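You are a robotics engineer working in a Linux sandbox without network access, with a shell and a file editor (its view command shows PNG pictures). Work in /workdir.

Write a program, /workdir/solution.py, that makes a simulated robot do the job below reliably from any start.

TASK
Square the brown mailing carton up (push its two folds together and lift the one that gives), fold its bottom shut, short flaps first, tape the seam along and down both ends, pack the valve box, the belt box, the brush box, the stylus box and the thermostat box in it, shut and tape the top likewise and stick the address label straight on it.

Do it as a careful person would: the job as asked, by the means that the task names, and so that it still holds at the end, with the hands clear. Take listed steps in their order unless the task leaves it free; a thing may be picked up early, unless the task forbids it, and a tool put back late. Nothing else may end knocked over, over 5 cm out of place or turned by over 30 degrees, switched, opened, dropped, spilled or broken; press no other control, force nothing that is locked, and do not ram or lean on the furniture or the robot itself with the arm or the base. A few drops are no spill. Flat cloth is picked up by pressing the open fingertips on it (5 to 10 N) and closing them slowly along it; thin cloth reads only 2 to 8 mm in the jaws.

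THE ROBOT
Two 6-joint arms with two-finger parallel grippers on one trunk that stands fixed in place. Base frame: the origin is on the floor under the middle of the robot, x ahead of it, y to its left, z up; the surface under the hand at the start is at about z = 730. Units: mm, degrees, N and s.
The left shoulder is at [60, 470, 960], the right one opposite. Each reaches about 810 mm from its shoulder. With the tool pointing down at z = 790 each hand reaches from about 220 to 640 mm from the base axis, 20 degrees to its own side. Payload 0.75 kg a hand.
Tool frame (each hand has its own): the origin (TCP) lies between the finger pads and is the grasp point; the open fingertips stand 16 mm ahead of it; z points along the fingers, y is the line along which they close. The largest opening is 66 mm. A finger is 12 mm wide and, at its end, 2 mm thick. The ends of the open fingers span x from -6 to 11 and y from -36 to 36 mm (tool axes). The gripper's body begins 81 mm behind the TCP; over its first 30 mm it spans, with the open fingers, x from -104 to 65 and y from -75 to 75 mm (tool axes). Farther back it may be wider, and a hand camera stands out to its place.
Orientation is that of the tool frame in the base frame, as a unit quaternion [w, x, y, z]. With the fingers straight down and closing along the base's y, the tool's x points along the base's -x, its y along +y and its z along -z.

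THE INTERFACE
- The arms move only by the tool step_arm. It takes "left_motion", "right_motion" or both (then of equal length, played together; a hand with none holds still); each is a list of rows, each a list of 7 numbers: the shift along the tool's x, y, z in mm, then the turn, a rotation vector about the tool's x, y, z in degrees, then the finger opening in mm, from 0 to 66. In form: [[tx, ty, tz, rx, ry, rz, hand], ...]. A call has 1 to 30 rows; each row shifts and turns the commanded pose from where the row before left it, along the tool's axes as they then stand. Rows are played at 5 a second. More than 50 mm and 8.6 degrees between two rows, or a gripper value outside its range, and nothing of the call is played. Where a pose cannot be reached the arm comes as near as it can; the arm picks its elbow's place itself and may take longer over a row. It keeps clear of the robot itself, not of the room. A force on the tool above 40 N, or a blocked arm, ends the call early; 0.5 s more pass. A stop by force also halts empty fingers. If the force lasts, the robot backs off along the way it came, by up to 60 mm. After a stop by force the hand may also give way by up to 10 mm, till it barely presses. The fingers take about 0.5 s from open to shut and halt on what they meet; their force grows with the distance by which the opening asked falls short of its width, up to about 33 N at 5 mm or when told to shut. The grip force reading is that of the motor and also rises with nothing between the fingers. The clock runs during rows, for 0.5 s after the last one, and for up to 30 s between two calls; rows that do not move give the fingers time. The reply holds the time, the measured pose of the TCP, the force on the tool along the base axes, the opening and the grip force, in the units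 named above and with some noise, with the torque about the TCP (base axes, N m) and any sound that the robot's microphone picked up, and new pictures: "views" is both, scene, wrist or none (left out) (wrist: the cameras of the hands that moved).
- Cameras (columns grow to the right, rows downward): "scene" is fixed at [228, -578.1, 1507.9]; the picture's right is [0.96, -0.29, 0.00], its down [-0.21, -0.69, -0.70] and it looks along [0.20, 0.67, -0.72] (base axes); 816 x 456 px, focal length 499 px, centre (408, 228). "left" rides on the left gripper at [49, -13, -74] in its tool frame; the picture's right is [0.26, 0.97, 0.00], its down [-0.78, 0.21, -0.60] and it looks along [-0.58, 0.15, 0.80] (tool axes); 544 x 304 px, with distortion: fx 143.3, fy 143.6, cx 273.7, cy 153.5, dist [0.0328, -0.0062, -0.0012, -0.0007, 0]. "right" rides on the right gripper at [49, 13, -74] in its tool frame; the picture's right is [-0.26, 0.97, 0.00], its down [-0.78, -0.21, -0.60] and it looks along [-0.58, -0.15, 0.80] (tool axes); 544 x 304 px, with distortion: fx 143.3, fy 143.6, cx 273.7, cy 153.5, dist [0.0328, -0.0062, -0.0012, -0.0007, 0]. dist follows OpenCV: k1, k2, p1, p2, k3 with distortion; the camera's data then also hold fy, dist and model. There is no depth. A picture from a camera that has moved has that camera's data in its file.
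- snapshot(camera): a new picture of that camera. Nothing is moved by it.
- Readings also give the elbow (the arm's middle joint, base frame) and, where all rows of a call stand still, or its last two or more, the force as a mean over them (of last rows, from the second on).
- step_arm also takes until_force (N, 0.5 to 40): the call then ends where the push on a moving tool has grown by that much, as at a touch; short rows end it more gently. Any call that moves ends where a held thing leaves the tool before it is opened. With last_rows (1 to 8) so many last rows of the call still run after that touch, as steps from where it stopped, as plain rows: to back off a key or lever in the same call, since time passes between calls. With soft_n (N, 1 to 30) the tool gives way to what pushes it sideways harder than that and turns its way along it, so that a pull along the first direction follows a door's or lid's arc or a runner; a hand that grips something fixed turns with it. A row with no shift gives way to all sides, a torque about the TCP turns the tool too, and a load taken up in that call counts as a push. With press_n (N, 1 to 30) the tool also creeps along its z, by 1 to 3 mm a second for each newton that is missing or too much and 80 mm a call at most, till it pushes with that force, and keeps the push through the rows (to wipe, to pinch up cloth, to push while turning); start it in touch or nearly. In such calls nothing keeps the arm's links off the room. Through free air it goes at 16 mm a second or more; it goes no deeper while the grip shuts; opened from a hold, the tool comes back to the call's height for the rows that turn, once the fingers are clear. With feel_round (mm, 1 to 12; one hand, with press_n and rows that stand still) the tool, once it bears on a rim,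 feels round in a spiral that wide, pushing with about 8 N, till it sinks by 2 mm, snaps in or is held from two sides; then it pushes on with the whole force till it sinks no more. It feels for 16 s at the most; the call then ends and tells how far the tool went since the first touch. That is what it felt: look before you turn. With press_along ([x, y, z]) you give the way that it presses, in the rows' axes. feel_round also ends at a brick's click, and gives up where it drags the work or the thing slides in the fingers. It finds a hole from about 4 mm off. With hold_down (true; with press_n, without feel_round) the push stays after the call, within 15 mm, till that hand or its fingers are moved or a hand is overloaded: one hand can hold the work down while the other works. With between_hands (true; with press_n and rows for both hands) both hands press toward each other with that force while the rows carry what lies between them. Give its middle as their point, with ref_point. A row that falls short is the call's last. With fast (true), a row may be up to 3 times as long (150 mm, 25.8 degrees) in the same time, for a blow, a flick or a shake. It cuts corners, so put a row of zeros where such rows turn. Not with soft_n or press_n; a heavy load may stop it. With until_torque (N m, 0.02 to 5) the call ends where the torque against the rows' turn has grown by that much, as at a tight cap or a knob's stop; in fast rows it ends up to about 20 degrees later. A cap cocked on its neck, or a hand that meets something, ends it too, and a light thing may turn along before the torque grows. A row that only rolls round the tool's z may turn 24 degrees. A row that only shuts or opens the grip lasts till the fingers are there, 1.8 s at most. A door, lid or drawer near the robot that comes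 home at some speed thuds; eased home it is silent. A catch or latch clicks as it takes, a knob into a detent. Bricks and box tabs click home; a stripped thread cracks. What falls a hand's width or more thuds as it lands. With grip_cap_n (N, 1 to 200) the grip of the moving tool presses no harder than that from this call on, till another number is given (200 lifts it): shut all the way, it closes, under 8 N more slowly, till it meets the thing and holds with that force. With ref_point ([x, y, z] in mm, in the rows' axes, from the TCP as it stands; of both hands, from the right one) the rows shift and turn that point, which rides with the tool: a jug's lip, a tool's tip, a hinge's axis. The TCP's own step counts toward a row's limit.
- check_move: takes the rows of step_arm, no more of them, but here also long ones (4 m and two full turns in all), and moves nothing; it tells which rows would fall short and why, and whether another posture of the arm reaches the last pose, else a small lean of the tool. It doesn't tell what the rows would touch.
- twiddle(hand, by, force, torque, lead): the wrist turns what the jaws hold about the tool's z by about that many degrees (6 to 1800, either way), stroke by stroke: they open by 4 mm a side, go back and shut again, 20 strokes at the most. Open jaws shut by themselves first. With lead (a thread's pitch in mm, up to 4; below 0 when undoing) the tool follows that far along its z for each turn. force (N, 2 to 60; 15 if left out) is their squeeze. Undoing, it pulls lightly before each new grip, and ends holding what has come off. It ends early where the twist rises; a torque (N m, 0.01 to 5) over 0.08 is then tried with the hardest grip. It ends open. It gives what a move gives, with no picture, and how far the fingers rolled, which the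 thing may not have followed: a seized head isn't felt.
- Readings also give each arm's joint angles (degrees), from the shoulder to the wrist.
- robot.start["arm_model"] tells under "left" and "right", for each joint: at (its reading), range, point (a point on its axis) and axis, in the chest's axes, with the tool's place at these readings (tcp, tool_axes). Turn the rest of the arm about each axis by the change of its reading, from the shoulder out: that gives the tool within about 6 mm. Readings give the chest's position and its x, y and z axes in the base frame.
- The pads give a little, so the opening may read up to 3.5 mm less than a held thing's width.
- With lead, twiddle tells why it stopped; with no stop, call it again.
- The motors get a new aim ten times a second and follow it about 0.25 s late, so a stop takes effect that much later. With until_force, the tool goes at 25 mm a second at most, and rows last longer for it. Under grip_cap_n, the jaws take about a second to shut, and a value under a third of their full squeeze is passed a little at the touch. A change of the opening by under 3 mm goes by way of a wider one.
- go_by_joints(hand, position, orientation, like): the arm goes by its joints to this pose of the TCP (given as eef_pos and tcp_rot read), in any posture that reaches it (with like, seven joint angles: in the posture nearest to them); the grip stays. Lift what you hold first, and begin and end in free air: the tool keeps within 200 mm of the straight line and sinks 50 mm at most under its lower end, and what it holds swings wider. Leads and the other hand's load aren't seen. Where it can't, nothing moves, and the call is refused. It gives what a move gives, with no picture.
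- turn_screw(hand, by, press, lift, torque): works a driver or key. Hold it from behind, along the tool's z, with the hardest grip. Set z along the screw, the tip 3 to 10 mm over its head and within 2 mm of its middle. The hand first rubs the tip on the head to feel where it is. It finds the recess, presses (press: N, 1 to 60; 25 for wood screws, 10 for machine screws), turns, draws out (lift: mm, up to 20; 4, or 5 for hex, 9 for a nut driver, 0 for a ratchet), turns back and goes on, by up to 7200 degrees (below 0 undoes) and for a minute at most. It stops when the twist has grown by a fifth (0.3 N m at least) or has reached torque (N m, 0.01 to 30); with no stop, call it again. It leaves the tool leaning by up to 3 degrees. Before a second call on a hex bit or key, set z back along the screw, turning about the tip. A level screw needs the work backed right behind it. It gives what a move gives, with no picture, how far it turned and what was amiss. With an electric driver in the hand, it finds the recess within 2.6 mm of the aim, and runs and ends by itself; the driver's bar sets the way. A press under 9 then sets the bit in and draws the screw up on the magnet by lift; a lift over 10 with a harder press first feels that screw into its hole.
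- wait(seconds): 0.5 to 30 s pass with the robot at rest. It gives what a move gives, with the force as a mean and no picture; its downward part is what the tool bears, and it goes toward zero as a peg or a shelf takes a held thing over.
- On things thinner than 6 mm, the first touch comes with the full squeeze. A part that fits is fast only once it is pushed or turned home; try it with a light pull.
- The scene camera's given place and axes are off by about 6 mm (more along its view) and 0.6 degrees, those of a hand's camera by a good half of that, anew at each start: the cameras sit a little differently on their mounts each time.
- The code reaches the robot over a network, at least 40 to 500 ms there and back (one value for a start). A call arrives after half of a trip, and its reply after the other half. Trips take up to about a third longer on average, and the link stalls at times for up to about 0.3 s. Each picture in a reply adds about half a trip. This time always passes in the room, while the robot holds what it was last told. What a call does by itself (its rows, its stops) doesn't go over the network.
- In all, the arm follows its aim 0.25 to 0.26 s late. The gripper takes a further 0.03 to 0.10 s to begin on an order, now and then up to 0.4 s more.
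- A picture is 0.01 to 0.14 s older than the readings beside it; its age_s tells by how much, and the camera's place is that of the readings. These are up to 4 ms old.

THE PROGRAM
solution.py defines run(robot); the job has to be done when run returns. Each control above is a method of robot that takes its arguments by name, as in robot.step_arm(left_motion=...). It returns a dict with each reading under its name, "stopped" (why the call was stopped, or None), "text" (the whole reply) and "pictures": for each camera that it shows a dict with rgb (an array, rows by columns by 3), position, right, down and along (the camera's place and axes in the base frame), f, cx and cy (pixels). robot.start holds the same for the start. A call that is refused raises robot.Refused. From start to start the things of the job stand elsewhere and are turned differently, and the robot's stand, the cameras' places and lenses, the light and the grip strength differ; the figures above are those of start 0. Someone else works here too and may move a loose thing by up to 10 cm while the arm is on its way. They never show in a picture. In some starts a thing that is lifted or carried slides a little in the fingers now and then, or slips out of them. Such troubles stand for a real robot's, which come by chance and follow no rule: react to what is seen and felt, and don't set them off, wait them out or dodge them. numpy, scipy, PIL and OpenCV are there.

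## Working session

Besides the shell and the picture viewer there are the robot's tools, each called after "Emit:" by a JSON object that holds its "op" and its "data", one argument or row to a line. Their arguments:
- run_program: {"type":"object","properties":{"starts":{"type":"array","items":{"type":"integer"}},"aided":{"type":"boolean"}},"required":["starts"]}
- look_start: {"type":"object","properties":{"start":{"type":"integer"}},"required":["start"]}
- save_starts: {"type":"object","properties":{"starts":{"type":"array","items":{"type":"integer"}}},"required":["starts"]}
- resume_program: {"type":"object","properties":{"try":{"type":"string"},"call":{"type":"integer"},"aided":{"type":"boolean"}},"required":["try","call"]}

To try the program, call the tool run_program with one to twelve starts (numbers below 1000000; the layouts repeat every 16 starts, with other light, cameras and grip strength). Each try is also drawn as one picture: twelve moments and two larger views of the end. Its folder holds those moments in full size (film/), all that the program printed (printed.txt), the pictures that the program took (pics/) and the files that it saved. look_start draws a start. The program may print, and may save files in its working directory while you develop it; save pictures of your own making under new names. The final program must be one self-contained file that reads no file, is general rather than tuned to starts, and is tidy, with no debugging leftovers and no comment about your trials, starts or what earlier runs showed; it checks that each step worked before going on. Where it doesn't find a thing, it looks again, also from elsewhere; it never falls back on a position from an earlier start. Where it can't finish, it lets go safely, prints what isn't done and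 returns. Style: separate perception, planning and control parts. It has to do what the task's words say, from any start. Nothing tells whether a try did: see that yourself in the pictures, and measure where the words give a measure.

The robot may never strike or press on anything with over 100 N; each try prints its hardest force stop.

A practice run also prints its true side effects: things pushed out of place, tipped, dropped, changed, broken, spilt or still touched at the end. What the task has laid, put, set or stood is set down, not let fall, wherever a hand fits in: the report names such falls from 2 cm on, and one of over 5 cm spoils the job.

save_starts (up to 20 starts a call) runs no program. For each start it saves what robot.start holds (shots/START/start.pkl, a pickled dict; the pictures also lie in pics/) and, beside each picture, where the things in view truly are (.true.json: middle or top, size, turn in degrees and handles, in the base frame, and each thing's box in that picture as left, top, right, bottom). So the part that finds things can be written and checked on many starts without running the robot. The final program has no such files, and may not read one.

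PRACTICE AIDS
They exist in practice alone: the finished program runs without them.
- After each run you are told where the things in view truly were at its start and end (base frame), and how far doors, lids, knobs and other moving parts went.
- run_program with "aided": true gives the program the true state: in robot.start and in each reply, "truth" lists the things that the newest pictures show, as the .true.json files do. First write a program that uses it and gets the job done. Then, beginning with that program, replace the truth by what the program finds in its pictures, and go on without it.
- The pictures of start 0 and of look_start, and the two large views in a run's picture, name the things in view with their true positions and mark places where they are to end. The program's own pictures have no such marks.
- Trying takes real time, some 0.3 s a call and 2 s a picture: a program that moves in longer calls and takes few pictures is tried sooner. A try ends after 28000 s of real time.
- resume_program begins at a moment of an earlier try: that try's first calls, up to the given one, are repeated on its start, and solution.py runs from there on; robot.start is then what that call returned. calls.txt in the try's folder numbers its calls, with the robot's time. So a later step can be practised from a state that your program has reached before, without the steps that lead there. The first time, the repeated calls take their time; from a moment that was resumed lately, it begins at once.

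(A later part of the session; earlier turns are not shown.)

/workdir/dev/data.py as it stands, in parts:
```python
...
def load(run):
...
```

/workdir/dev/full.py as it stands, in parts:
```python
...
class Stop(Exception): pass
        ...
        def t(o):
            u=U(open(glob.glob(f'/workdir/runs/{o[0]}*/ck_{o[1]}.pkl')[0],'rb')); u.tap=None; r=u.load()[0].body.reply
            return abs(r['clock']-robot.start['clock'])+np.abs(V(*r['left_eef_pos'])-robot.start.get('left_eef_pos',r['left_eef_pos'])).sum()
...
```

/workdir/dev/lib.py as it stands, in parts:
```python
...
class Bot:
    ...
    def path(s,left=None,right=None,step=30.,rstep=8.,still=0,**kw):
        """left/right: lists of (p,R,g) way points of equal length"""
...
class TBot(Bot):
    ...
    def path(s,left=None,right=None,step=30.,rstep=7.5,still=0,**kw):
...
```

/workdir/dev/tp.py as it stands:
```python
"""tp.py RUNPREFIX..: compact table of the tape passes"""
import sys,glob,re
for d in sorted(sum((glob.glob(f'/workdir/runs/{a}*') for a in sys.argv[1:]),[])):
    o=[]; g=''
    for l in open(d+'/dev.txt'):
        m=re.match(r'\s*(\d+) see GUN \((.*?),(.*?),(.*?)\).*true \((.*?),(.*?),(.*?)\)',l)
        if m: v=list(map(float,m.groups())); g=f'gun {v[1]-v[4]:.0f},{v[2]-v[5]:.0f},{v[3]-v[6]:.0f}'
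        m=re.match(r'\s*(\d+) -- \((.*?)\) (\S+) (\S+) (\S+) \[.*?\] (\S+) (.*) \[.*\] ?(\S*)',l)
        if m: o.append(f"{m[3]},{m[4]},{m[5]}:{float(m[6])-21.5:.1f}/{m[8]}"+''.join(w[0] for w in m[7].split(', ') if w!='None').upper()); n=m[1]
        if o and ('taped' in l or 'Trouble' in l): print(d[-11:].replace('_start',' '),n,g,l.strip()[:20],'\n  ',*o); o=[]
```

Emit:
{"op": "run_program", "data": {
  "starts": [18,24,25,28,29,30,31,33],
  "aided": true
}}

```text
start 18: the program ran to its end; ended at 663 s after 335 calls; force stops 0; side effects: none; picture: runs/071_start18/film.png
truly, at the start (base frame, mm): brown mailing carton middle [327.0, -16.0, 732.0], turned -93.0 degrees; valve box middle [292.0, 283.0, 758.0], turned 178.0 degrees; brown mailing carton inside top [283.0, -14.0, 813.0], turned -93.0 degrees; belt box middle [287.0, 400.0, 751.0], turned 178.0 degrees; brush box middle [415.0, 282.0, 753.0], turned 178.0 degrees; stylus box middle [387.0, 400.0, 750.0], turned 178.0 degrees; thermostat box middle [471.0, 382.0, 755.0], turned 178.0 degrees; address label middle [509.0, -280.0, 805.0], turned -90.0 degrees; brown mailing carton left wall middle [329.0, 14.0, 738.0], turned to 2.0 degrees (shut 90.0, open 0.0); brown mailing carton left bottom flap middle [241.0, 18.0, 738.0], turned to 0.0 degrees (shut 90.0, open 0.0); brown mailing carton front bottom flap middle [236.0, -11.0, 732.0], turned to 0.0 degrees (shut 90.0, open 0.0); brown mailing carton left top flap middle [416.0, 9.0, 738.0], turned to 0.0 degrees (shut 90.0, open 0.0); brown mailing carton back wall middle [318.0, -176.0, 741.0], turned to 178.0 degrees (shut 90.0, open 0.0); brown mailing carton back bottom flap middle [227.0, -171.0, 741.0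], turned to 0.0 degrees (shut 90.0, open 0.0); order board middle [373.0, 346.0, 734.0], turned 88.0 degrees; brown mailing carton front top flap middle [418.0, -22.0, 732.0], turned to 0.0 degrees (shut 90.0, open 0.0)
truly, at the end (base frame, mm): brown mailing carton middle [333.0, -83.0, 861.0], turned -53.0 degrees; valve box middle [292.0, 283.0, 758.0], turned 178.0 degrees; brown mailing carton inside top [398.0, -34.0, 906.0], turned -53.0 degrees; belt box middle [287.0, 400.0, 751.0], turned 178.0 degrees; brush box middle [415.0, 282.0, 753.0], turned 178.0 degrees; stylus box middle [387.0, 400.0, 750.0], turned 178.0 degrees; thermostat box middle [471.0, 382.0, 755.0], turned 178.0 degrees; address label middle [509.0, -280.0, 805.0], turned -90.0 degrees; brown mailing carton left bottom flap middle [355.0, 20.0, 904.0], turned to 95.6 degrees (shut 90.0, open 0.0); brown mailing carton back bottom flap middle [434.0, -14.0, 912.0], turned to 90.4 degrees (shut 90.0, open 0.0); brown mailing carton front bottom flap middle [365.0, -58.0, 912.0], turned to 90.4 degrees (shut 90.0, open 0.0); brown mailing carton left wall middle [332.0, 53.0, 861.0], turned to 87.6 degrees (shut 90.0, open 0.0); brown mailing carton right bottom flap middle [444.0, -92.0, 906.0], turned to 93.2 degrees (shut 90.0, open 0.0); brown mailing carton back wall middle [467.0, 11.0, 861.0], turned to 92.4 degrees (shut 90.0, open 0.0); brown mailing carton right wall middle [468.0, -125.0, 861.0], turned to 87.6 degrees (shut 90.0, open 0.0); brown mailing carton left top flap middle [332.0, 53.0, 774.0], turned to -0.0 degrees (shut 90.0, open 0.0)
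truly, parts that move: brown mailing carton left wall turns from 90 (shut) to 0 (open) degrees: 2 at the start, 2 to 135 on the way, 87.6 at the end; brown mailing carton left bottom flap turns from 90 (shut) to 0 (open) degrees: 0 at the start, 0 to 157.7 on the way, 95.6 at the end; brown mailing carton front bottom flap turns from 90 (shut) to 0 (open) degrees: 0 at the start, -45.8 to 90.6 on the way, 90.4 at the end; brown mailing carton left top flap turns from 90 (shut) to 0 (open) degrees: 0 at the start, 0 to 0 on the way, -0 at the end; brown mailing carton back wall turns from 90 (shut) to 0 (open) degrees: 178 at the start, 45 to 178 on the way, 92.4 at the end; brown mailing carton back bottom flap turns from 90 (shut) to 0 (open) degrees: 0 at the start, -47.6 to 90.4 on the way, 90.4 at the end; brown mailing carton front top flap turns from 90 (shut) to 0 (open) degrees: 0 at the start, -1.1 to 1.6 on the way, -0.2 at the end; brown mailing carton back top flap turns from 90 (shut) to 0 (open) degrees: 0 at the start, 0 to 3.2 on the way, 1.5 at the end
trouble 197 the tape does not cover the seam and its ends
trouble 271 the tape does not cover the seam and its ends
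trouble 300 stopped in row 7 (right hand): the held thing left the tool; the commanded pose is now the
trouble 327 it is not to be seen
UNDONE 14

start 24: the program ran to its end; ended at 926 s after 412 calls; force stops 0; side effects: none; picture: runs/071_start24/film.png
truly, at the start (base frame, mm): brown mailing carton middle [406.0, 18.0, 732.0], turned -87.0 degrees; valve box middle [535.0, 421.0, 758.0], turned 2.0 degrees; brown mailing carton inside top [362.0, 16.0, 813.0], turned -87.0 degrees; belt box middle [549.0, 306.0, 751.0], turned 2.0 degrees; brush box middle [412.0, 413.0, 753.0], turned 2.0 degrees; stylus box middle [449.0, 297.0, 750.0], turned 2.0 degrees; thermostat box middle [365.0, 309.0, 755.0], turned 2.0 degrees; address label middle [597.0, -277.0, 805.0], turned -92.0 degrees; order board middle [459.0, 353.0, 734.0], turned -88.0 degrees; brown mailing carton front bottom flap middle [315.0, 13.0, 732.0], turned to 0.0 degrees (shut 90.0, open 0.0); brown mailing carton left bottom flap middle [317.0, 43.0, 738.0], turned to 0.0 degrees (shut 90.0, open 0.0); brown mailing carton back bottom flap middle [325.0, -147.0, 741.0], turned to 0.0 degrees (shut 90.0, open 0.0); brown mailing carton right bottom flap middle [330.0, -177.0, 735.0], turned to -0.0 degrees (shut 90.0, open 0.0); brown mailing carton left wall middle [404.0, 48.0, 738.0], turned to 2.0 degrees (shut 90.0, open 0.0); brown mailing carton back wall middle [416.0, -141.0, 741.0], turned to 178.0 degrees (shut 90.0, open 0.0); brown mailing carton right wall middle [418.0, -171.0, 735.0], turned to 2.0 degrees (shut 90.0, open 0.0)
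truly, at the end (base frame, mm): brown mailing carton middle [329.0, -77.0, 861.0], turned -52.0 degrees; valve box middle [535.0, 421.0, 758.0], turned 2.0 degrees; brown mailing carton inside top [393.0, -26.0, 906.0], turned -52.0 degrees; belt box middle [549.0, 306.0, 751.0], turned 2.0 degrees; brush box middle [412.0, 413.0, 753.0], turned 2.0 degrees; stylus box middle [449.0, 297.0, 750.0], turned 2.0 degrees; thermostat box middle [365.0, 309.0, 755.0], turned 2.0 degrees; address label middle [597.0, -277.0, 805.0], turned -92.0 degrees; red tape gun middle [509.0, -425.0, 759.0], turned 13.0 degrees; label feeder middle [623.0, -277.0, 767.0], turned -92.0 degrees; brown mailing carton right wall middle [464.0, -116.0, 861.0], turned to 87.6 degrees (shut 90.0, open 0.0); brown mailing carton right top flap middle [464.0, -116.0, 774.0], turned to -0.0 degrees (shut 90.0, open 0.0); brown mailing carton right bottom flap middle [440.0, -83.0, 906.0], turned to 93.2 degrees (shut 90.0, open 0.0); brown mailing carton front top flap middle [329.0, -76.0, 770.0], turned to 0.7 degrees (shut 90.0, open 0.0); brown mailing carton front bottom flap middle [361.0, -51.0, 912.0], turned to 90.4 degrees (shut 90.0, open 0.0); brown mailing carton left bottom flap middle [350.0, 27.0, 904.0], turned to 95.5 degrees (shut 90.0, open 0.0)
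truly, parts that move: brown mailing carton front bottom flap turns from 90 (shut) to 0 (open) degrees: 0 at the start, -51 to 90.6 on the way, 90.4 at the end; brown mailing carton left bottom flap turns from 90 (shut) to 0 (open) degrees: 0 at the start, 0 to 157.7 on the way, 95.5 at the end; brown mailing carton back bottom flap turns from 90 (shut) to 0 (open) degrees: 0 at the start, -56 to 90.4 on the way, 90.4 at the end; brown mailing carton right bottom flap turns from 90 (shut) to 0 (open) degrees: -0 at the start, -0 to 154 on the way, 93.2 at the end; brown mailing carton left wall turns from 90 (shut) to 0 (open) degrees: 2 at the start, 2 to 112.2 on the way, 87.6 at the end; brown mailing carton back wall turns from 90 (shut) to 0 (open) degrees: 178 at the start, 45 to 178 on the way, 92.4 at the end; brown mailing carton right wall turns from 90 (shut) to 0 (open) degrees: 2 at the start, 2 to 135 on the way, 87.6 at the end; brown mailing carton left top flap turns from 90 (shut) to 0 (open) degrees: 0 at the start, 0 to 0 on the way, -0 at the end
trouble 183 the tape gun does not get round the corner
trouble 248 the tape gun does not get round the corner
trouble 341 the tape does not cover the seam and its ends
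trouble 391 the tape gun does not get round the corner
UNDONE 14

start 25: the program ran to its end; ended at 1105 s after 567 calls; force stops 0; side effects: none; picture: runs/071_start25/film.png
truly, at the start (base frame, mm): brown mailing carton middle [390.0, 55.0, 732.0], turned -90.0 degrees; valve box middle [315.0, 469.0, 758.0], turned 87.0 degrees; brown mailing carton inside top [345.0, 55.0, 813.0], turned -90.0 degrees; belt box middle [431.0, 474.0, 751.0], turned 87.0 degrees; brush box middle [313.0, 346.0, 753.0], turned 87.0 degrees; stylus box middle [431.0, 373.0, 750.0], turned 87.0 degrees; thermostat box middle [412.0, 290.0, 755.0], turned 87.0 degrees; address label middle [559.0, -280.0, 805.0], turned -90.0 degrees; brown mailing carton front bottom flap middle [299.0, 55.0, 732.0], turned to 0.0 degrees (shut 90.0, open 0.0); brown mailing carton left bottom flap middle [303.0, 85.0, 738.0], turned to 0.0 degrees (shut 90.0, open 0.0); brown mailing carton back bottom flap middle [299.0, -105.0, 741.0], turned to 0.0 degrees (shut 90.0, open 0.0); brown mailing carton left wall middle [390.0, 85.0, 738.0], turned to 2.0 degrees (shut 90.0, open 0.0); brown mailing carton back wall middle [390.0, -105.0, 741.0], turned to 178.0 degrees (shut 90.0, open 0.0); brown mailing carton right bottom flap middle [303.0, -135.0, 735.0], turned to -0.0 degrees (shut 90.0, open 0.0); brown mailing carton right wall middle [390.0, -135.0, 735.0], turned to 2.0 degrees (shut 90.0, open 0.0); order board middle [377.0, 388.0, 734.0], turned -3.0 degrees
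truly, at the end (base frame, mm): brown mailing carton middle [433.0, 65.0, 782.0], turned -84.0 degrees; address label middle [310.0, 55.0, 835.0], turned 7.0 degrees; brown mailing carton left top flap middle [346.0, 124.0, 829.0], turned to 90.0 degrees (shut 90.0, open 0.0)
truly, parts that move: brown mailing carton front bottom flap turns from 90 (shut) to 0 (open) degrees: 0 at the start, -44.6 to 90.6 on the way, 90 at the end; brown mailing carton left bottom flap turns from 90 (shut) to 0 (open) degrees: 0 at the start, 0 to 157.5 on the way, 89.7 at the end; brown mailing carton back bottom flap turns from 90 (shut) to 0 (open) degrees: 0 at the start, -53.5 to 90.4 on the way, 90 at the end; brown mailing carton left wall turns from 90 (shut) to 0 (open) degrees: 2 at the start, 2 to 111.5 on the way, 87.7 at the end; brown mailing carton back wall turns from 90 (shut) to 0 (open) degrees: 178 at the start, 45 to 178 on the way, 92.3 at the end; brown mailing carton right bottom flap turns from 90 (shut) to 0 (open) degrees: -0 at the start, -0 to 153.4 on the way, 89.7 at the end; brown mailing carton right wall turns from 90 (shut) to 0 (open) degrees: 2 at the start, 2 to 135 on the way, 87.7 at the end; brown mailing carton left top flap turns from 90 (shut) to 0 (open) degrees: 0 at the start, 0 to 130.7 on the way, 90 at the end
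trouble 122 a long flap does not go down
UNDONE 0

start 28: the program ran to its end; ended at 1243 s after 589 calls; force stops 0; side effects: none; picture: runs/071_start28/film.png
truly, at the start (base frame, mm): brown mailing carton middle [310.0, 18.0, 732.0], turned -94.0 degrees; valve box middle [422.0, 444.0, 758.0], turned 11.0 degrees; brown mailing carton inside top [266.0, 21.0, 813.0], turned -94.0 degrees; belt box middle [453.0, 332.0, 751.0], turned 11.0 degrees; brush box middle [302.0, 418.0, 753.0], turned 11.0 degrees; stylus box middle [356.0, 309.0, 750.0], turned 11.0 degrees; thermostat box middle [270.0, 308.0, 755.0], turned 11.0 degrees; address label middle [492.0, -262.0, 805.0], turned -95.0 degrees; brown mailing carton left wall middle [312.0, 48.0, 738.0], turned to 2.0 degrees (shut 90.0, open 0.0); brown mailing carton left bottom flap middle [225.0, 54.0, 738.0], turned to 0.0 degrees (shut 90.0, open 0.0); brown mailing carton front bottom flap middle [219.0, 24.0, 732.0], turned to 0.0 degrees (shut 90.0, open 0.0); brown mailing carton left top flap middle [399.0, 43.0, 738.0], turned to 0.0 degrees (shut 90.0, open 0.0); brown mailing carton front top flap middle [401.0, 12.0, 732.0], turned to 0.0 degrees (shut 90.0, open 0.0); brown mailing carton back wall middle [300.0, -141.0, 741.0], turned to 178.0 degrees (shut 90.0, open 0.0); order board middle [357.0, 365.0, 734.0], turned -79.0 degrees; brown mailing carton back bottom flap middle [209.0, -135.0, 741.0], turned to 0.0 degrees (shut 90.0, open 0.0)
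truly, at the end (base frame, mm): brown mailing carton middle [426.0, 70.0, 782.0], turned -90.0 degrees; address label middle [306.0, 71.0, 835.0], turned 0.0 degrees; brown mailing carton left top flap middle [346.0, 139.0, 829.0], turned to 90.0 degrees (shut 90.0, open 0.0); red tape gun middle [371.0, -449.0, 759.0], turned -6.0 degrees; brown mailing carton left wall middle [345.0, 179.0, 782.0], turned to 87.8 degrees (shut 90.0, open 0.0)
truly, parts that move: brown mailing carton left wall turns from 90 (shut) to 0 (open) degrees: 2 at the start, 2 to 110.7 on the way, 87.8 at the end; brown mailing carton left bottom flap turns from 90 (shut) to 0 (open) degrees: 0 at the start, 0 to 157.2 on the way, 89.8 at the end; brown mailing carton front bottom flap turns from 90 (shut) to 0 (open) degrees: 0 at the start, -48.4 to 90.5 on the way, 90 at the end; brown mailing carton left top flap turns from 90 (shut) to 0 (open) degrees: 0 at the start, 0 to 130.7 on the way, 90 at the end; brown mailing carton front top flap turns from 90 (shut) to 0 (open) degrees: 0 at the start, -96.6 to 90.3 on the way, 90.2 at the end; brown mailing carton back wall turns from 90 (shut) to 0 (open) degrees: 178 at the start, 45 to 178 on the way, 92.2 at the end; brown mailing carton back bottom flap turns from 90 (shut) to 0 (open) degrees: 0 at the start, -55.7 to 90.4 on the way, 90 at the end; brown mailing carton right bottom flap turns from 90 (shut) to 0 (open) degrees: -0 at the start, -0 to 154.5 on the way, 89.7 at the end
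trouble 453 the tape does not cover the seam and its ends
UNDONE 0

start 29: the program ran to its end; ended at 1084 s after 550 calls; force stops 0; side effects: none; picture: runs/071_start29/film.png
truly, at the start (base frame, mm): brown mailing carton middle [477.0, 55.0, 732.0], turned -99.0 degrees; valve box middle [414.0, 308.0, 758.0], turned 171.0 degrees; brown mailing carton inside top [433.0, 62.0, 813.0], turned -99.0 degrees; belt box middle [421.0, 424.0, 751.0], turned 171.0 degrees; brush box middle [536.0, 293.0, 753.0], turned 171.0 degrees; stylus box middle [521.0, 414.0, 750.0], turned 171.0 degrees; thermostat box middle [602.0, 386.0, 755.0], turned 171.0 degrees; address label middle [639.0, -279.0, 805.0], turned -88.0 degrees; brown mailing carton back bottom flap middle [363.0, -89.0, 741.0], turned to 0.0 degrees (shut 90.0, open 0.0); order board middle [501.0, 361.0, 734.0], turned 81.0 degrees; brown mailing carton back wall middle [453.0, -103.0, 741.0], turned to 178.0 degrees (shut 90.0, open 0.0); brown mailing carton front bottom flap middle [387.0, 69.0, 732.0], turned to 0.0 degrees (shut 90.0, open 0.0); brown mailing carton left bottom flap middle [395.0, 98.0, 738.0], turned to 0.0 degrees (shut 90.0, open 0.0); brown mailing carton left wall middle [481.0, 85.0, 738.0], turned to 2.0 degrees (shut 90.0, open 0.0); brown mailing carton back top flap middle [543.0, -117.0, 741.0], turned to 0.0 degrees (shut 90.0, open 0.0); brown mailing carton front top flap middle [567.0, 41.0, 732.0], turned to 0.0 degrees (shut 90.0, open 0.0)
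truly, at the end (base frame, mm): address label middle [337.0, 58.0, 835.0], turned 7.0 degrees; brown mailing carton left top flap middle [373.0, 127.0, 829.0], turned to 90.0 degrees (shut 90.0, open 0.0); brown mailing carton left wall middle [367.0, 168.0, 782.0], turned to 87.7 degrees (shut 90.0, open 0.0)
truly, parts that move: brown mailing carton back bottom flap turns from 90 (shut) to 0 (open) degrees: 0 at the start, -56.6 to 90.4 on the way, 90 at the end; brown mailing carton back wall turns from 90 (shut) to 0 (open) degrees: 178 at the start, 45 to 178 on the way, 92.3 at the end; brown mailing carton front bottom flap turns from 90 (shut) to 0 (open) degrees: 0 at the start, -47.9 to 90.6 on the way, 90 at the end; brown mailing carton left bottom flap turns from 90 (shut) to 0 (open) degrees: 0 at the start, 0 to 157.9 on the way, 89.7 at the end; brown mailing carton left wall turns from 90 (shut) to 0 (open) degrees: 2 at the start, 2 to 135 on the way, 87.7 at the end; brown mailing carton back top flap turns from 90 (shut) to 0 (open) degrees: 0 at the start, -93.5 to 90.3 on the way, 90.3 at the end; brown mailing carton front top flap turns from 90 (shut) to 0 (open) degrees: 0 at the start, -89 to 90.3 on the way, 90.2 at the end; brown mailing carton left top flap turns from 90 (shut) to 0 (open) degrees: 0 at the start, 0 to 130.7 on the way, 90 at the end
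trouble 279 it has been moved
UNDONE 0

start 30: the program ran to its end; ended at 1134 s after 552 calls; force stops 0; side effects: none; picture: runs/071_start30/film.png
truly, at the start (base frame, mm): brown mailing carton middle [412.0, 54.0, 732.0], turned -71.0 degrees; valve box middle [489.0, 398.0, 758.0], turned -3.0 degrees; brown mailing carton inside top [370.0, 39.0, 813.0], turned -71.0 degrees; belt box middle [494.0, 281.0, 751.0], turned -3.0 degrees; brush box middle [366.0, 400.0, 753.0], turned -3.0 degrees; stylus box middle [394.0, 281.0, 750.0], turned -3.0 degrees; thermostat box middle [310.0, 300.0, 755.0], turned -3.0 degrees; address label middle [543.0, -273.0, 805.0], turned -85.0 degrees; order board middle [408.0, 335.0, 734.0], turned -93.0 degrees; brown mailing carton front bottom flap middle [326.0, 24.0, 732.0], turned to 0.0 degrees (shut 90.0, open 0.0); brown mailing carton left bottom flap middle [320.0, 54.0, 738.0], turned to 0.0 degrees (shut 90.0, open 0.0); brown mailing carton back bottom flap middle [378.0, -127.0, 741.0], turned to 0.0 degrees (shut 90.0, open 0.0); brown mailing carton left wall middle [402.0, 82.0, 738.0], turned to 2.0 degrees (shut 90.0, open 0.0); brown mailing carton left top flap middle [485.0, 111.0, 738.0], turned to 0.0 degrees (shut 90.0, open 0.0); brown mailing carton back wall middle [464.0, -97.0, 741.0], turned to 178.0 degrees (shut 90.0, open 0.0); brown mailing carton front top flap middle [499.0, 83.0, 732.0], turned to 0.0 degrees (shut 90.0, open 0.0)
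truly, at the end (base frame, mm): address label middle [308.0, 57.0, 836.0], turned 5.0 degrees; brown mailing carton left top flap middle [344.0, 125.0, 829.0], turned to 90.0 degrees (shut 90.0, open 0.0); brown mailing carton left wall middle [339.0, 166.0, 782.0], turned to 87.7 degrees (shut 90.0, open 0.0)
truly, parts that move: brown mailing carton front bottom flap turns from 90 (shut) to 0 (open) degrees: 0 at the start, -50.3 to 90.7 on the way, 90 at the end; brown mailing carton left bottom flap turns from 90 (shut) to 0 (open) degrees: 0 at the start, 0 to 157.8 on the way, 89.7 at the end; brown mailing carton back bottom flap turns from 90 (shut) to 0 (open) degrees: 0 at the start, -55.3 to 90.4 on the way, 90 at the end; brown mailing carton left wall turns from 90 (shut) to 0 (open) degrees: 2 at the start, 2 to 110.5 on the way, 87.7 at the end; brown mailing carton left top flap turns from 90 (shut) to 0 (open) degrees: 0 at the start, 0 to 130.7 on the way, 90 at the end; brown mailing carton back wall turns from 90 (shut) to 0 (open) degrees: 178 at the start, 45 to 178 on the way, 92.3 at the end; brown mailing carton front top flap turns from 90 (shut) to 0 (open) degrees: 0 at the start, -90.7 to 90.3 on the way, 90.2 at the end; brown mailing carton back top flap turns from 90 (shut) to 0 (open) degrees: 0 at the start, -99.4 to 90.3 on the way, 90.3 at the end
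UNDONE 0

start 31: the program ran to its end; ended at 991 s after 488 calls; force stops 0; side effects: none; picture: runs/071_start31/film.png
truly, at the start (base frame, mm): brown mailing carton middle [316.0, 78.0, 732.0], turned -95.0 degrees; valve box middle [355.0, 464.0, 758.0], turned 87.0 degrees; brown mailing carton inside top [271.0, 82.0, 813.0], turned -95.0 degrees; belt box middle [472.0, 468.0, 751.0], turned 87.0 degrees; brush box middle [353.0, 341.0, 753.0], turned 87.0 degrees; stylus box middle [471.0, 368.0, 750.0], turned 87.0 degrees; thermostat box middle [452.0, 285.0, 755.0], turned 87.0 degrees; address label middle [509.0, -280.0, 805.0], turned -90.0 degrees; brown mailing carton back wall middle [301.0, -81.0, 741.0], turned to 178.0 degrees (shut 90.0, open 0.0); brown mailing carton left wall middle [318.0, 108.0, 738.0], turned to 2.0 degrees (shut 90.0, open 0.0); brown mailing carton back bottom flap middle [210.0, -73.0, 741.0], turned to 0.0 degrees (shut 90.0, open 0.0); brown mailing carton front bottom flap middle [225.0, 87.0, 732.0], turned to 0.0 degrees (shut 90.0, open 0.0); brown mailing carton left bottom flap middle [231.0, 116.0, 738.0], turned to 0.0 degrees (shut 90.0, open 0.0); order board middle [417.0, 383.0, 734.0], turned -3.0 degrees; brown mailing carton back top flap middle [392.0, -89.0, 741.0], turned to 0.0 degrees (shut 90.0, open 0.0); brown mailing carton front top flap middle [407.0, 70.0, 732.0], turned to 0.0 degrees (shut 90.0, open 0.0)
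truly, at the end (base frame, mm): brown mailing carton middle [331.0, -88.0, 861.0], turned -52.0 degrees; valve box middle [355.0, 464.0, 758.0], turned 87.0 degrees; brown mailing carton inside top [395.0, -37.0, 906.0], turned -52.0 degrees; belt box middle [472.0, 468.0, 751.0], turned 87.0 degrees; brush box middle [353.0, 341.0, 753.0], turned 87.0 degrees; stylus box middle [471.0, 368.0, 750.0], turned 87.0 degrees; thermostat box middle [452.0, 285.0, 755.0], turned 87.0 degrees; address label middle [530.0, -298.0, 805.0], turned -74.0 degrees; brown mailing carton left bottom flap middle [352.0, 15.0, 904.0], turned to 95.3 degrees (shut 90.0, open 0.0); brown mailing carton right bottom flap middle [443.0, -95.0, 906.0], turned to 92.7 degrees (shut 90.0, open 0.0); brown mailing carton left wall middle [328.0, 48.0, 861.0], turned to 87.6 degrees (shut 90.0, open 0.0); brown mailing carton right wall middle [467.0, -128.0, 861.0], turned to 87.6 degrees (shut 90.0, open 0.0); brown mailing carton back bottom flap middle [431.0, -17.0, 912.0], turned to 90.3 degrees (shut 90.0, open 0.0); brown mailing carton front bottom flap middle [363.0, -63.0, 912.0], turned to 90.4 degrees (shut 90.0, open 0.0); brown mailing carton back wall middle [463.0, 8.0, 861.0], turned to 92.4 degrees (shut 90.0, open 0.0); brown mailing carton left top flap middle [328.0, 48.0, 774.0], turned to 0.0 degrees (shut 90.0, open 0.0)
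truly, parts that move: brown mailing carton back wall turns from 90 (shut) to 0 (open) degrees: 178 at the start, 45 to 178 on the way, 92.4 at the end; brown mailing carton left wall turns from 90 (shut) to 0 (open) degrees: 2 at the start, 2 to 135 on the way, 87.6 at the end; brown mailing carton back bottom flap turns from 90 (shut) to 0 (open) degrees: 0 at the start, -57.6 to 90.4 on the way, 90.3 at the end; brown mailing carton front bottom flap turns from 90 (shut) to 0 (open) degrees: 0 at the start, -49.1 to 90.6 on the way, 90.4 at the end; brown mailing carton left bottom flap turns from 90 (shut) to 0 (open) degrees: 0 at the start, 0 to 157.6 on the way, 95.3 at the end; brown mailing carton back top flap turns from 90 (shut) to 0 (open) degrees: 0 at the start, 0 to 2.3 on the way, 0.6 at the end; brown mailing carton front top flap turns from 90 (shut) to 0 (open) degrees: 0 at the start, -8.5 to 0.8 on the way, 0.8 at the end; brown mailing carton left top flap turns from 90 (shut) to 0 (open) degrees: 0 at the start, 0 to 0 on the way, 0 at the end
trouble 148 a long flap does not go down
trouble 269 the tape does not cover the seam and its ends
trouble 341 the tape does not cover the seam and its ends
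trouble 414 the tape does not cover the seam and its ends
trouble 487 the tape does not cover the seam and its ends

start 33: the program ran to its end; ended at 434 s after 182 calls; force stops 0; side effects: none; picture: runs/071_start33/film.png
truly, at the start (base frame, mm): brown mailing carton middle [476.0, 92.0, 732.0], turned -97.0 degrees; valve box middle [419.0, 458.0, 758.0], turned 91.0 degrees; brown mailing carton inside top [432.0, 97.0, 813.0], turned -97.0 degrees; belt box middle [534.0, 471.0, 751.0], turned 91.0 degrees; brush box middle [426.0, 335.0, 753.0], turned 91.0 degrees; stylus box middle [542.0, 371.0, 750.0], turned 91.0 degrees; thermostat box middle [529.0, 287.0, 755.0], turned 91.0 degrees; address label middle [659.0, -230.0, 805.0], turned -90.0 degrees; brown mailing carton back bottom flap middle [367.0, -56.0, 741.0], turned to 0.0 degrees (shut 90.0, open 0.0); brown mailing carton left bottom flap middle [393.0, 132.0, 738.0], turned to 0.0 degrees (shut 90.0, open 0.0); brown mailing carton front bottom flap middle [386.0, 103.0, 732.0], turned to 0.0 degrees (shut 90.0, open 0.0); order board middle [487.0, 382.0, 734.0], turned 1.0 degrees; brown mailing carton back wall middle [457.0, -67.0, 741.0], turned to 178.0 degrees (shut 90.0, open 0.0); brown mailing carton left wall middle [480.0, 122.0, 738.0], turned to 2.0 degrees (shut 90.0, open 0.0); brown mailing carton back top flap middle [548.0, -78.0, 741.0], turned to 0.0 degrees (shut 90.0, open 0.0); brown mailing carton left top flap middle [567.0, 111.0, 738.0], turned to 0.0 degrees (shut 90.0, open 0.0)
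truly, at the end (base frame, mm): brown mailing carton middle [409.0, 24.0, 861.0], turned -38.0 degrees; valve box middle [419.0, 458.0, 758.0], turned 91.0 degrees; brown mailing carton inside top [460.0, 88.0, 906.0], turned -38.0 degrees; belt box middle [534.0, 471.0, 751.0], turned 91.0 degrees; brush box middle [426.0, 335.0, 753.0], turned 91.0 degrees; stylus box middle [542.0, 371.0, 750.0], turned 91.0 degrees; thermostat box middle [529.0, 287.0, 755.0], turned 91.0 degrees; address label middle [659.0, -230.0, 805.0], turned -90.0 degrees; brown mailing carton front bottom flap middle [411.0, 26.0, 953.0], turned to 3.4 degrees (shut 90.0, open 0.0); brown mailing carton left bottom flap middle [405.0, 129.0, 904.0], turned to 96.0 degrees (shut 90.0, open 0.0); brown mailing carton left wall middle [374.0, 156.0, 861.0], turned to 87.6 degrees (shut 90.0, open 0.0); brown mailing carton back bottom flap middle [527.0, 164.0, 948.0], turned to -27.7 degrees (shut 90.0, open 0.0); brown mailing carton right bottom flap middle [519.0, 44.0, 906.0], turned to 92.9 degrees (shut 90.0, open 0.0); brown mailing carton back wall middle [515.0, 149.0, 861.0], turned to 92.4 degrees (shut 90.0, open 0.0); brown mailing carton left top flap middle [374.0, 156.0, 774.0], turned to -1.0 degrees (shut 90.0, open 0.0); brown mailing carton right wall middle [550.0, 18.0, 861.0], turned to 87.6 degrees (shut 90.0, open 0.0)
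truly, parts that move: brown mailing carton back bottom flap turns from 90 (shut) to 0 (open) degrees: 0 at the start, -52.2 to 0 on the way, -27.7 at the end; brown mailing carton left bottom flap turns from 90 (shut) to 0 (open) degrees: 0 at the start, 0 to 158 on the way, 96 at the end; brown mailing carton front bottom flap turns from 90 (shut) to 0 (open) degrees: 0 at the start, -48.9 to 14.5 on the way, 3.4 at the end; brown mailing carton back wall turns from 90 (shut) to 0 (open) degrees: 178 at the start, 45 to 178 on the way, 92.4 at the end; brown mailing carton left wall turns from 90 (shut) to 0 (open) degrees: 2 at the start, 2 to 109.6 on the way, 87.6 at the end; brown mailing carton back top flap turns from 90 (shut) to 0 (open) degrees: 0 at the start, 0 to 1.6 on the way, 0.7 at the end; brown mailing carton left top flap turns from 90 (shut) to 0 (open) degrees: 0 at the start, -1 to 0 on the way, -1 at the end; brown mailing carton front top flap turns from 90 (shut) to 0 (open) degrees: 0 at the start, -4.6 to 0.8 on the way, -0.4 at the end
trouble 158 the right hand cannot reach [582.   1. 980.]
trouble 165 the right hand cannot reach [578.  -6. 980.]
trouble 172 the right hand cannot reach [576.  -7. 980.]
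trouble 179 the right hand cannot reach [566.  -8. 980.]
UNDONE 14
```

```bash
cd /workdir/dev; python3 gv.py 071; python3 tp.py 071_start18 071_start24 071_start31 071_start28
```

```text
071 18 172 taped 0.00 
   127,1,-60/-5 129,-0,-39/-4R 128,2,-19/-4R 117,10,13/-9 94,8,15/-3 56,10,14/2RR 24,9,15/1R -29,3,14/5RR -53,-2,14/14R -82,-4,15/37R -130,-5,-17/50R -126,-1,-24/46 -125,-6,-54/45 -126,-5,-76/45
071 18 246 taped 0.00 
   127,1,-56/-6 128,-0,-32/-5 127,2,-14/-5 122,3,18/-9 95,-0,20/-3 62,7,14/4RR 28,9,15/2R -24,11,14/6RR -53,14,15/14R -79,13,15/35 -127,-7,-20/51RR -123,3,-30/45S -125,-2,-57/44 -128,-3,-77/44
071 24 183 Trouble with " 
   128,6,-62/-3 130,6,-41/-2 127,6,-22/-3 123,11,8/-6 89,11,15/-3R 58,5,14/3RR 24,3,14/2R -28,2,14/6RR -43,0,14/18R -68,-1,15/42R -106,7,16/61R -109,4,16/62 -161,-2,-42/45 -166,3,-42/46 -176,4,-45/45 -182,5,-45/45
071 24 248 Trouble with " 
   128,3,-58/-3 129,1,-41/-2 128,4,-21/-2 116,9,12/-8 90,9,14/-3 58,8,14/4RR 21,3,14/1R -33,-3,14/5RR -51,-5,14/17R -75,-6,14/41R -140,5,-28/48RR -148,6,-32/48 -155,7,-33/48 -164,8,-35/48 -169,6,-36/49 -179,8,-39/48
071 24 314 taped 0.00 
   128,5,-61/-2 127,3,-41/-2 127,8,-23/-2 117,11,12/-7 87,8,15/-3 56,5,15/3RR 25,0,13/2R -29,-0,14/6RR -48,-0,14/18R -72,-4,16/42R -143,-1,-18/49RR -125,8,-27/47 -125,1,-60/45 -129,2,-83/45
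071 24 391 Trouble with " 
   129,17,-62/-2 129,19,-40/-1 130,19,-22/-1R 114,21,14/-8 88,16,15/-3 55,10,15/3RR 23,5,13/2R -32,4,14/5RR -49,1,14/17R -77,-2,14/40R -141,-1,-30/48R -149,2,-33/47 -156,1,-34/48 -165,4,-37/47 -173,-0,-36/48 -180,2,-39/48
071 25 225 taped 1.00 
   129,6,-61/-4 130,3,-42/-3R 129,6,-23/-4R 114,9,14/-9 91,9,14/-2 55,6,15/3RR 22,5,14/2R -33,4,14/6RR -54,2,14/16R -83,1,15/38R -133,1,-23/52R -125,4,-22/51R -124,4,-51/50R -124,5,-76/49
071 25 479 taped 1.00 
   127,4,-59/-5R 126,2,-39/-4SR 128,3,-21/-3R 119,5,12/-8 89,7,15/-3 58,-4,14/3RR 24,-6,14/1R -30,-5,14/6RR -52,-6,14/16R -83,-10,15/38R -130,-6,-22/51R -127,-8,-27/48R -127,-15,-57/47RSR -126,-18,-78/47S
071 28 201 taped 1.00 
   129,-1,-64/-5 130,-0,-41/-5R 128,4,-21/-5R 124,12,8/-7 95,12,14/-3 61,11,14/3RR 28,8,14/1R -28,-0,13/5RR -49,-2,14/15R -82,-4,15/37R -109,-2,14/59R -114,-2,15/60 -151,-8,-34/48 -123,1,-42/47R -124,-2,-64/45 -124,-1,-82/47
071 28 428 taped 0.00 
   127,-5,-61/-4R 128,-6,-41/-3RSR 128,-2,-22/-3R 122,9,9/-7 93,7,15/-2R 58,5,14/3R 25,-5,14/1R -33,-5,14/5RR -52,-6,14/15R -82,-10,14/37R -130,-6,-19/51R -127,-9,-27/47 -126,-12,-56/47 -126,-12,-79/47S
071 28 502 taped 1.00 
   127,0,-57/-5R 128,4,-37/-4SR 127,9,-17/-5R 123,14,14/-8 94,11,16/-3 61,11,14/4RR 26,4,14/1R -29,3,14/5RR -56,-0,14/14R -88,-1,15/35R -126,1,-15/52R -126,1,-23/48R -127,-3,-55/46R -124,-3,-77/47SR
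071 29 189 taped 1.00 
   129,8,-56/-5R 131,4,-37/-4R 128,7,-16/-5R 117,6,15/-9 92,7,16/-3 57,11,14/3RR 23,13,14/1R -30,11,14/6RR -59,12,15/14R -92,14,14/34R -132,6,-17/51R -124,7,-17/50R -123,9,-45/50R -124,7,-69/49
071 29 460 taped 1.00 
   127,3,-54/-6RSR 128,6,-31/-5SR 126,9,-12/-6R 115,9,20/-9 94,6,18/-3 59,9,15/3RR 26,12,14/1R -27,8,14/6RR -58,5,15/14R -92,5,15/34R -125,3,-13/52R -125,2,-11/52R -125,1,-46/49R -125,-0,-67/49SR
071 30 204 taped 1.00 
   127,-1,-60/-6 126,-1,-37/-5R 127,2,-20/-5 117,8,14/-9 95,7,14/-2 60,7,14/4RR 29,4,13/2R -28,3,14/6RR -56,2,14/15R -88,1,15/35R -127,0,-15/53R -125,3,-17/50R -126,1,-51/48R -124,-1,-74/49
071 30 459 taped 1.00 
   127,5,-61/-4R 126,3,-42/-4SR 129,6,-25/-3R 122,9,6/-6 121,6,9/2R 83,4,15/-2 56,-1,13/3RR 21,-4,14/1R -34,-4,14/5RR -53,-5,14/16R -80,-5,15/39R -135,-6,-27/51R -127,1,-25/50R -127,2,-52/48RSR -127,0,-82/48R
071 31 244 taped 0.00 
   128,-7,-57/-4 129,-5,-37/-3 129,-4,-17/-3R 115,2,16/-9 93,3,14/-2 60,8,14/4RR 28,7,14/2R -28,8,14/6RR -57,5,14/15R -82,-2,15/38R -133,2,-22/50 -124,8,-25/47 -123,3,-56/46 -126,5,-80/45
071 31 316 taped 0.00 
   127,-5,-55/-4 128,-6,-37/-4R 129,-5,-18/-3R 114,5,16/-9 92,4,14/-3 57,8,15/3RR 24,8,15/2R -34,7,14/5RR -58,2,15/14R -82,-1,15/38R -134,4,-21/50 -125,7,-26/48 -126,4,-58/46 -126,3,-81/46
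071 31 389 taped 0.43 
   127,-2,-59/-4 126,-3,-36/-3R 126,-3,-18/-3 110,6,16/-10 86,3,15/-4 53,7,14/2RR 23,8,14/2R -34,1,14/5RR -57,-1,14/15R -84,-2,15/38R -134,2,-21/50R -127,7,-26/47R -124,5,-55/47 -123,6,-78/46
071 31 462 taped 0.43 
   128,3,-56/-4 129,2,-37/-3R 127,3,-17/-3 113,8,18/-9R 89,5,15/-3 53,9,14/3RR 19,7,14/1R -38,7,14/5RR -61,2,15/14R -89,0,14/37R -138,1,-24/49R -126,7,-22/48 -126,3,-54/47 -126,4,-79/47
071 18 172 gun -7,3,1 taped 0.00 
   98,-6,-46:2.6/0.85 94,-7,-24:2.7/0.85R 94,-5,-4:3.0/0.73R 116,-3,20:0.5/0.04 92,-4,21:0.2/0.08 59,4,19:0.3/0.08RR 26,3,19:0.4/0.10R -28,4,18:0.4/0.06RR -56,5,17:0.4/0.41R -94,1,11:0.8/0.80R -129,0,-14:0.2/0.05R -103,8,-0:2.4/0.55 -101,3,-30:2.4/0.43 -101,5,-51:2.4/0.29
071 18 246 gun -11,2,0 taped 0.00 
   100,-5,-46:2.3/0.83 97,-7,-22:2.4/0.75 96,-4,-4:2.3/0.82 118,-4,21:0.4/0.05 93,-5,22:0.4/0.05 60,2,16:0.4/0.05RR 27,2,16:0.4/0.10R -27,3,15:0.4/0.03RR -55,6,15:0.4/0.36R -88,4,13:0.4/0.74 -130,-2,-16:0.3/0.08RR -102,8,-2:2.8/0.51S -101,5,-28:3.0/0.45 -104,4,-48:3.1/0.07
071 24 183 gun -10,-6,-0 Trouble with "tape t 
   95,-8,-46:2.7/0.83 92,-6,-24:3.2/0.86 90,-6,-4:3.4/0.81 114,-5,19:0.9/0.15 89,-5,23:0.2/0.05R 58,5,20:0.2/0.03RR 25,3,20:0.2/0.11R -27,5,21:0.2/0.07RR -57,3,19:1.1/0.57R -95,-4,4:2.4/0.71R -127,7,-1:1.7/0.76R -132,5,-3:2.0/0.83 -148,-3,-22:1.5/0.06 -155,2,-24:1.5/0.04 -163,3,-25:1.5/0.06 -170,4,-27:1.5/0.04
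071 24 248 gun -10,-7,-1 Trouble with "tape t 
   96,-4,-44:3.1/0.83 92,-8,-24:3.3/0.82 92,-4,-4:3.3/0.71 116,-4,21:0.5/0.03 91,-5,22:0.5/0.09 59,6,21:0.5/0.01RR 24,3,20:0.5/0.15R -31,4,20:0.5/0.11RR -58,4,19:1.1/0.53R -99,-4,4:2.0/0.74R -133,3,-16:1.1/0.07RR -140,3,-20:1.1/0.03 -149,3,-22:1.1/0.08 -157,3,-23:1.1/0.04 -163,4,-25:1.1/0.08 -173,5,-27:1.1/0.05
071 24 314 gun -10,-6,-1 taped 0.00 
   96,-5,-45:2.9/0.82 93,-8,-24:3.3/0.82 93,-6,-5:3.3/0.81 117,-4,21:0.6/0.09 89,-5,23:0.3/0.05 60,4,21:0.3/0.06RR 26,3,21:0.3/0.11R -28,5,21:0.3/0.14RR -59,6,20:1.0/0.61R -97,-4,5:1.8/0.68R -136,3,-8:0.6/0.05RR -105,11,-4:2.4/0.54 -100,4,-32:3.0/0.29 -102,4,-53:3.0/0.08
071 24 391 gun -9,-5,-0 Trouble with "tape t 
   97,-7,-47:2.9/0.82 93,-5,-22:3.6/0.73 90,-6,-4:3.8/0.81R 117,-3,22:0.1/0.07 91,-6,22:0.1/0.11 59,4,20:0.1/0.04RR 27,3,20:0.1/0.13R -28,3,21:0.1/0.08RR -57,5,20:0.6/0.57R -97,-2,6:1.6/0.81R -133,0,-17:1.2/0.03R -140,3,-19:1.2/0.05 -148,3,-21:1.2/0.04 -156,4,-23:1.2/0.05 -165,4,-24:1.2/0.06 -173,4,-26:1.2/0.05
071 28 201 gun -10,1,-1 taped 1.00 
   99,-8,-47:1.9/0.94 97,-7,-22:2.5/0.85R 97,-3,-3:2.5/0.86R 114,-5,21:0.7/0.08 91,-4,25:0.2/0.10 58,3,23:0.2/0.02RR 27,3,23:0.2/0.08R -28,3,22:0.2/0.08RR -54,3,21:0.2/0.62R -95,-2,10:0.6/0.95R -124,6,2:1.2/0.99R -133,5,-3:1.9/0.71 -146,-1,-24:0.6/0.04 -106,6,-18:2.3/0.74R -103,3,-38:2.3/0.60 -104,5,-57:2.3/0.16
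071 28 428 gun -10,1,-0 taped 0.00 
   100,-8,-45:2.5/0.99R 97,-9,-24:2.4/0.89RSR 96,-5,-3:2.8/0.88R 117,-4,21:0.3/0.11 91,-4,25:0.2/0.06R 59,7,23:0.2/0.02R 26,3,22:0.2/0.11R -30,5,22:0.2/0.09RR -58,5,21:0.2/0.50R -94,0,11:0.8/0.91R -131,-3,-16:0.2/0.04R -106,7,-4:2.1/0.61 -104,5,-33:2.2/0.53 -104,5,-55:2.2/0.34S
071 28 502 gun -6,1,-0 taped 1.00 
   100,-8,-46:2.3/0.94R 97,-7,-24:2.3/0.82SR 96,-4,-4:2.4/0.73R 117,-3,20:0.3/0.07 90,-7,21:0.3/0.07 58,6,18:0.3/0.01RR 25,1,18:0.3/0.09R -29,4,18:0.3/0.05RR -58,5,18:0.3/0.49R -95,1,15:0.2/0.88R -130,1,-14:0.4/0.06R -112,5,-4:1.9/0.74R -108,2,-32:2.2/0.51R -107,3,-55:2.2/0.52SR
071 31 244 gun -3,1,-1 taped 0.00 
   99,-6,-45:2.5/0.82 96,-7,-23:3.0/0.76 95,-5,-3:3.1/0.78R 116,-5,20:0.1/0.03 91,-6,20:0.1/0.08 59,4,19:0.1/0.01RR 28,4,19:0.1/0.03R -29,4,18:0.1/0.05RR -58,5,18:0.1/0.46R -95,0,10:1.0/0.82R -131,0,-16:0.4/0.16 -105,9,-1:3.0/0.55 -103,5,-31:2.5/0.42 -102,5,-53:2.5/0.36
071 31 316 gun -4,0,-1 taped 0.00 
   98,-5,-43:2.8/0.84 96,-6,-23:2.9/0.79R 93,-7,-4:3.2/0.78R 115,-4,21:0.1/0.01 91,-5,19:-0.1/0.04 59,3,18:-0.1/0.03RR 28,3,18:-0.1/0.02R -30,3,18:-0.1/0.10RR -57,5,17:-0.1/0.51R -95,0,9:1.3/0.89R -130,1,-15:0.3/0.09 -104,8,-3:2.1/0.57 -101,4,-32:2.4/0.38 -102,5,-55:2.4/0.29
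071 31 389 gun -3,-2,-2 taped 0.43 
   96,-5,-45:3.1/0.82 92,-7,-21:3.4/0.85R 91,-6,-2:3.3/0.65 112,-3,22:0.3/0.01 88,-5,21:0.3/0.03 57,3,20:0.3/0.02RR 25,3,19:0.3/0.09R -30,3,19:0.3/0.07RR -59,3,19:0.3/0.58R -96,-1,10:1.1/0.87R -132,0,-17:0.5/0.13R -105,8,-3:2.2/0.56R -103,5,-32:2.3/0.39 -102,5,-53:2.3/0.32
071 31 462 gun -1,-3,-2 taped 0.43 
   98,-5,-43:2.6/0.82 93,-6,-21:3.3/0.76R 92,-5,-1:3.5/0.77 112,-3,23:0.3/0.00R 88,-7,21:0.3/0.05 55,2,19:0.3/0.01RR 22,2,19:0.3/0.04R -36,2,19:0.3/0.02RR -63,5,18:0.3/0.42R -99,0,10:0.9/0.86R -134,0,-17:0.6/0.15R -108,8,-3:1.7/0.53 -106,3,-33:2.1/0.32 -105,4,-56:2.2/0.38
```

```bash
cd /workdir/dev; grep -n "see GUN" ../runs/071_start18/dev.txt ../runs/071_start24/dev.txt| cut -c1-150; sed -n '/STEP 6.*call 2[0-9][0-9]/,$p' ../runs/071_start18/dev.txt | grep -v -e "-- (" | cut -c1-200 | tail -25;  python3 - <<'E'
import sys,glob,pickle; sys.path.insert(0,'/workdir/dev')
from full import *
L=pickle.load(open('/workdir/runs/071_start18/log.pkl','rb'))
for r in L:
    if 292<=r['n']<=303:
        g=[t for t in r.get('truth',[]) if t['name']=='red tape gun']
        print(r['n'],r.get('call'),r.get('right_grip_width'),r.get('right_gripper_force'),r.get('heard'),r.get('right_eef_pos'),g and (g[0]['centre'],g[0]['yaw'],g[0]['handles']), (r.get('stopped') or '')[:50])
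E
```

```text
../runs/071_start18/dev.txt:31:  139 see GUN (356,-432,3.9) 0.77 70 guess (365,-430,3.4) true (374,-430,4.0)
../runs/071_start18/dev.txt:32:  144 see GUN (367,-427,4.6) 0.64 59 guess (356,-432,3.9) true (374,-430,4.0)
../runs/071_start18/dev.txt:59:  213 see GUN (365,-438,-3.9) 0.78 69 guess (356,-432,3.9) true (385,-435,-4.0)
../runs/071_start18/dev.txt:60:  217 see GUN (374,-433,-4.0) 0.73 63 guess (365,-438,-3.9) true (385,-435,-4.0)
../runs/071_start18/dev.txt:87:  288 see GUN (382,-427,-2.3) 0.82 75 guess (365,-438,-3.9) true (401,-425,-2.0)
../runs/071_start18/dev.txt:88:  291 see GUN (392,-422,-1.5) 0.65 59 guess (382,-427,-2.3) true (401,-425,-2.0)
../runs/071_start18/dev.txt:96:  321 see GUN (392,-427,-15.9) 0.00 0 guess (382,-427,-2.3) true (546,-489,1.0)
../runs/071_start18/dev.txt:97:  324 see GUN (387,-427,14.1) 0.00 0 guess (382,-427,-2.3) true (546,-489,1.0)
../runs/071_start18/dev.txt:98:  327 see GUN (367,-422,-18.7) 0.00 0 guess (382,-427,-2.3) true (546,-489,1.0)
../runs/071_start24/dev.txt:36:  150 see GUN (459,-440,16.4) 0.71 73 guess (464,-439,16.6) true (471,-435,17.0)
../runs/071_start24/dev.txt:37:  153 see GUN (461,-441,16.5) 0.84 65 guess (459,-440,16.4) true (471,-435,17.0)
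../runs/071_start24/dev.txt:61:  215 see GUN (473,-437,14.8) 0.75 77 guess (459,-440,16.4) true (481,-431,16.0)
../runs/071_start24/dev.txt:62:  218 see GUN (471,-438,15.1) 0.81 68 guess (473,-437,14.8) true (481,-431,16.0)
../runs/071_start24/dev.txt:86:  283 see GUN (476,-436,14.4) 0.71 73 guess (473,-437,14.8) true (488,-430,15.0)
../runs/071_start24/dev.txt:87:  286 see GUN (478,-436,14.1) 0.82 68 guess (476,-436,14.4) true (488,-430,15.0)
../runs/071_start24/dev.txt:114:  358 see GUN (488,-431,13.5) 0.69 72 guess (476,-436,14.4) true (500,-426,14.0)
../runs/071_start24/dev.txt:115:  361 see GUN (491,-431,13.6) 0.62 61 guess (488,-431,13.5) true (500,-426,14.0)
   taped 0.00
  271 carton (393,-37,-54.8) 2 90 90 0.97 181 guess (391,-38,-54.7) true (400,-37,-53.0) 2 96 93 90 90
   taped 0.00
Trouble with "tape the bottom": the tape does not cover the seam and its ends
   at ['tape:195'] call 271
   bB=90 fB=90 lB=96 rB=93 bW=92 lW=88 rW=88
STEP 6 tape the bottom call 278 t=571
  282 -- held l dp [-2.  3. -0.] F [-3.  3. 15.] 66.1 r dp [ 0. -0.  0.] F [1. 0. 0.] 0.0
  285 carton (393,-37,-54.3) 2 90 56 0.82 134 guess (393,-37,-54.8) true (400,-38,-53.0) 2 96 93 90 90
  288 see GUN (382,-427,-2.3) 0.82 75 guess (365,-438,-3.9) true (401,-425,-2.0)
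  291 see GUN (392,-422,-1.5) 0.65 59 guess (382,-427,-2.3) true (401,-425,-2.0)
Trouble with "tape the bottom": stopped in row 7 (right hand): the held thing left the tool; the commanded pose is now the measured one
   at ['tape:189', 'tape:491', 'swing:219', 'play:182'] call 300
   bB=90 fB=90 lB=96 bT=2 lT=0 bW=92 lW=88
STEP 6 tape the bottom call 308 t=625
  312 carton (394,-37,-53.3) 2 130 58 0.92 262 guess (393,-37,-54.8) true (400,-38,-53.0) 2 96 93 90 90
  315 -- held l dp [-0.  4. -0.] F [-1.  1. 16.] 65.6 r dp [-1. -1.  2.] F [-0. -0. -2.] 0.2
  318 carton (394,-38,-53.9) 2 90 56 0.80 132 guess (394,-37,-53.3) true (401,-39,-53.0) 2 96 93 90 90
  321 see GUN (392,-427,-15.9) 0.00 0 guess (382,-427,-2.3) true (546,-489,1.0)
  324 see GUN (387,-427,14.1) 0.00 0 guess (382,-427,-2.3) true (546,-489,1.0)
  327 see GUN (367,-422,-18.7) 0.00 0 guess (382,-427,-2.3) true (546,-489,1.0)
Trouble with "tape the bottom": it is not to be seen
   at ['tape:187', 'see:94'] call 327
   bB=90 fB=90 lB=96 rB=93 lT=0 bW=92 lW=88 rW=88
END 335 662.9
292 step_arm 44.7 0.0 None [353.3, -435.5, 752.4] ([401.0, -425.0, 759.0], -2.0, [[307.0, -439.0, 759.0]]) 
293 step_arm 21.9 25.6 None [354.4, -435.4, 752.1] ([402.0, -423.0, 759.0], -2.0, [[308.0, -436.0, 759.0]]) 
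294 step_arm 21.7 26.3 None [452.6, -448.8, 912.7] ([497.0, -482.0, 892.0], -28.0, [[447.0, -457.0, 969.0]]) 
295 step_arm 21.7 26.0 None [411.1, -427.3, 1024.3] ([460.0, -462.0, 1016.0], -28.0, [[393.0, -428.0, 1074.0]]) 
296 step_arm 21.7 26.2 None [459.9, -466.6, 1232.4] ([493.0, -513.0, 1253.0], -46.0, [[427.0, -445.0, 1252.0]]) 
297 step_arm 21.7 25.4 None [530.2, -526.4, 1244.7] ([520.0, -578.0, 1253.0], -106.0, [[545.0, -487.0, 1244.0]]) 
298 step_arm 21.7 25.9 None [533.2, -452.1, 1267.2] ([546.0, -489.0, 1211.0], 0.0, [[527.0, -471.0, 1302.0]]) 
299 snapshot None None None None ([546.0, -489.0, 1211.0], 1.0, [[527.0, -472.0, 1302.0]]) 
300 step_arm 0.2 20.3 thud [545.7, -291.8, 1190.0] [] stopped in row 7 (right hand): the held thing left
301 snapshot None None None None [] 
302 step_arm 0.2 20.7 None [545.8, -292.2, 1190.4] [] 
303 step_arm 0.2 20.7 None [545.8, -292.4, 1190.6] [] 
```

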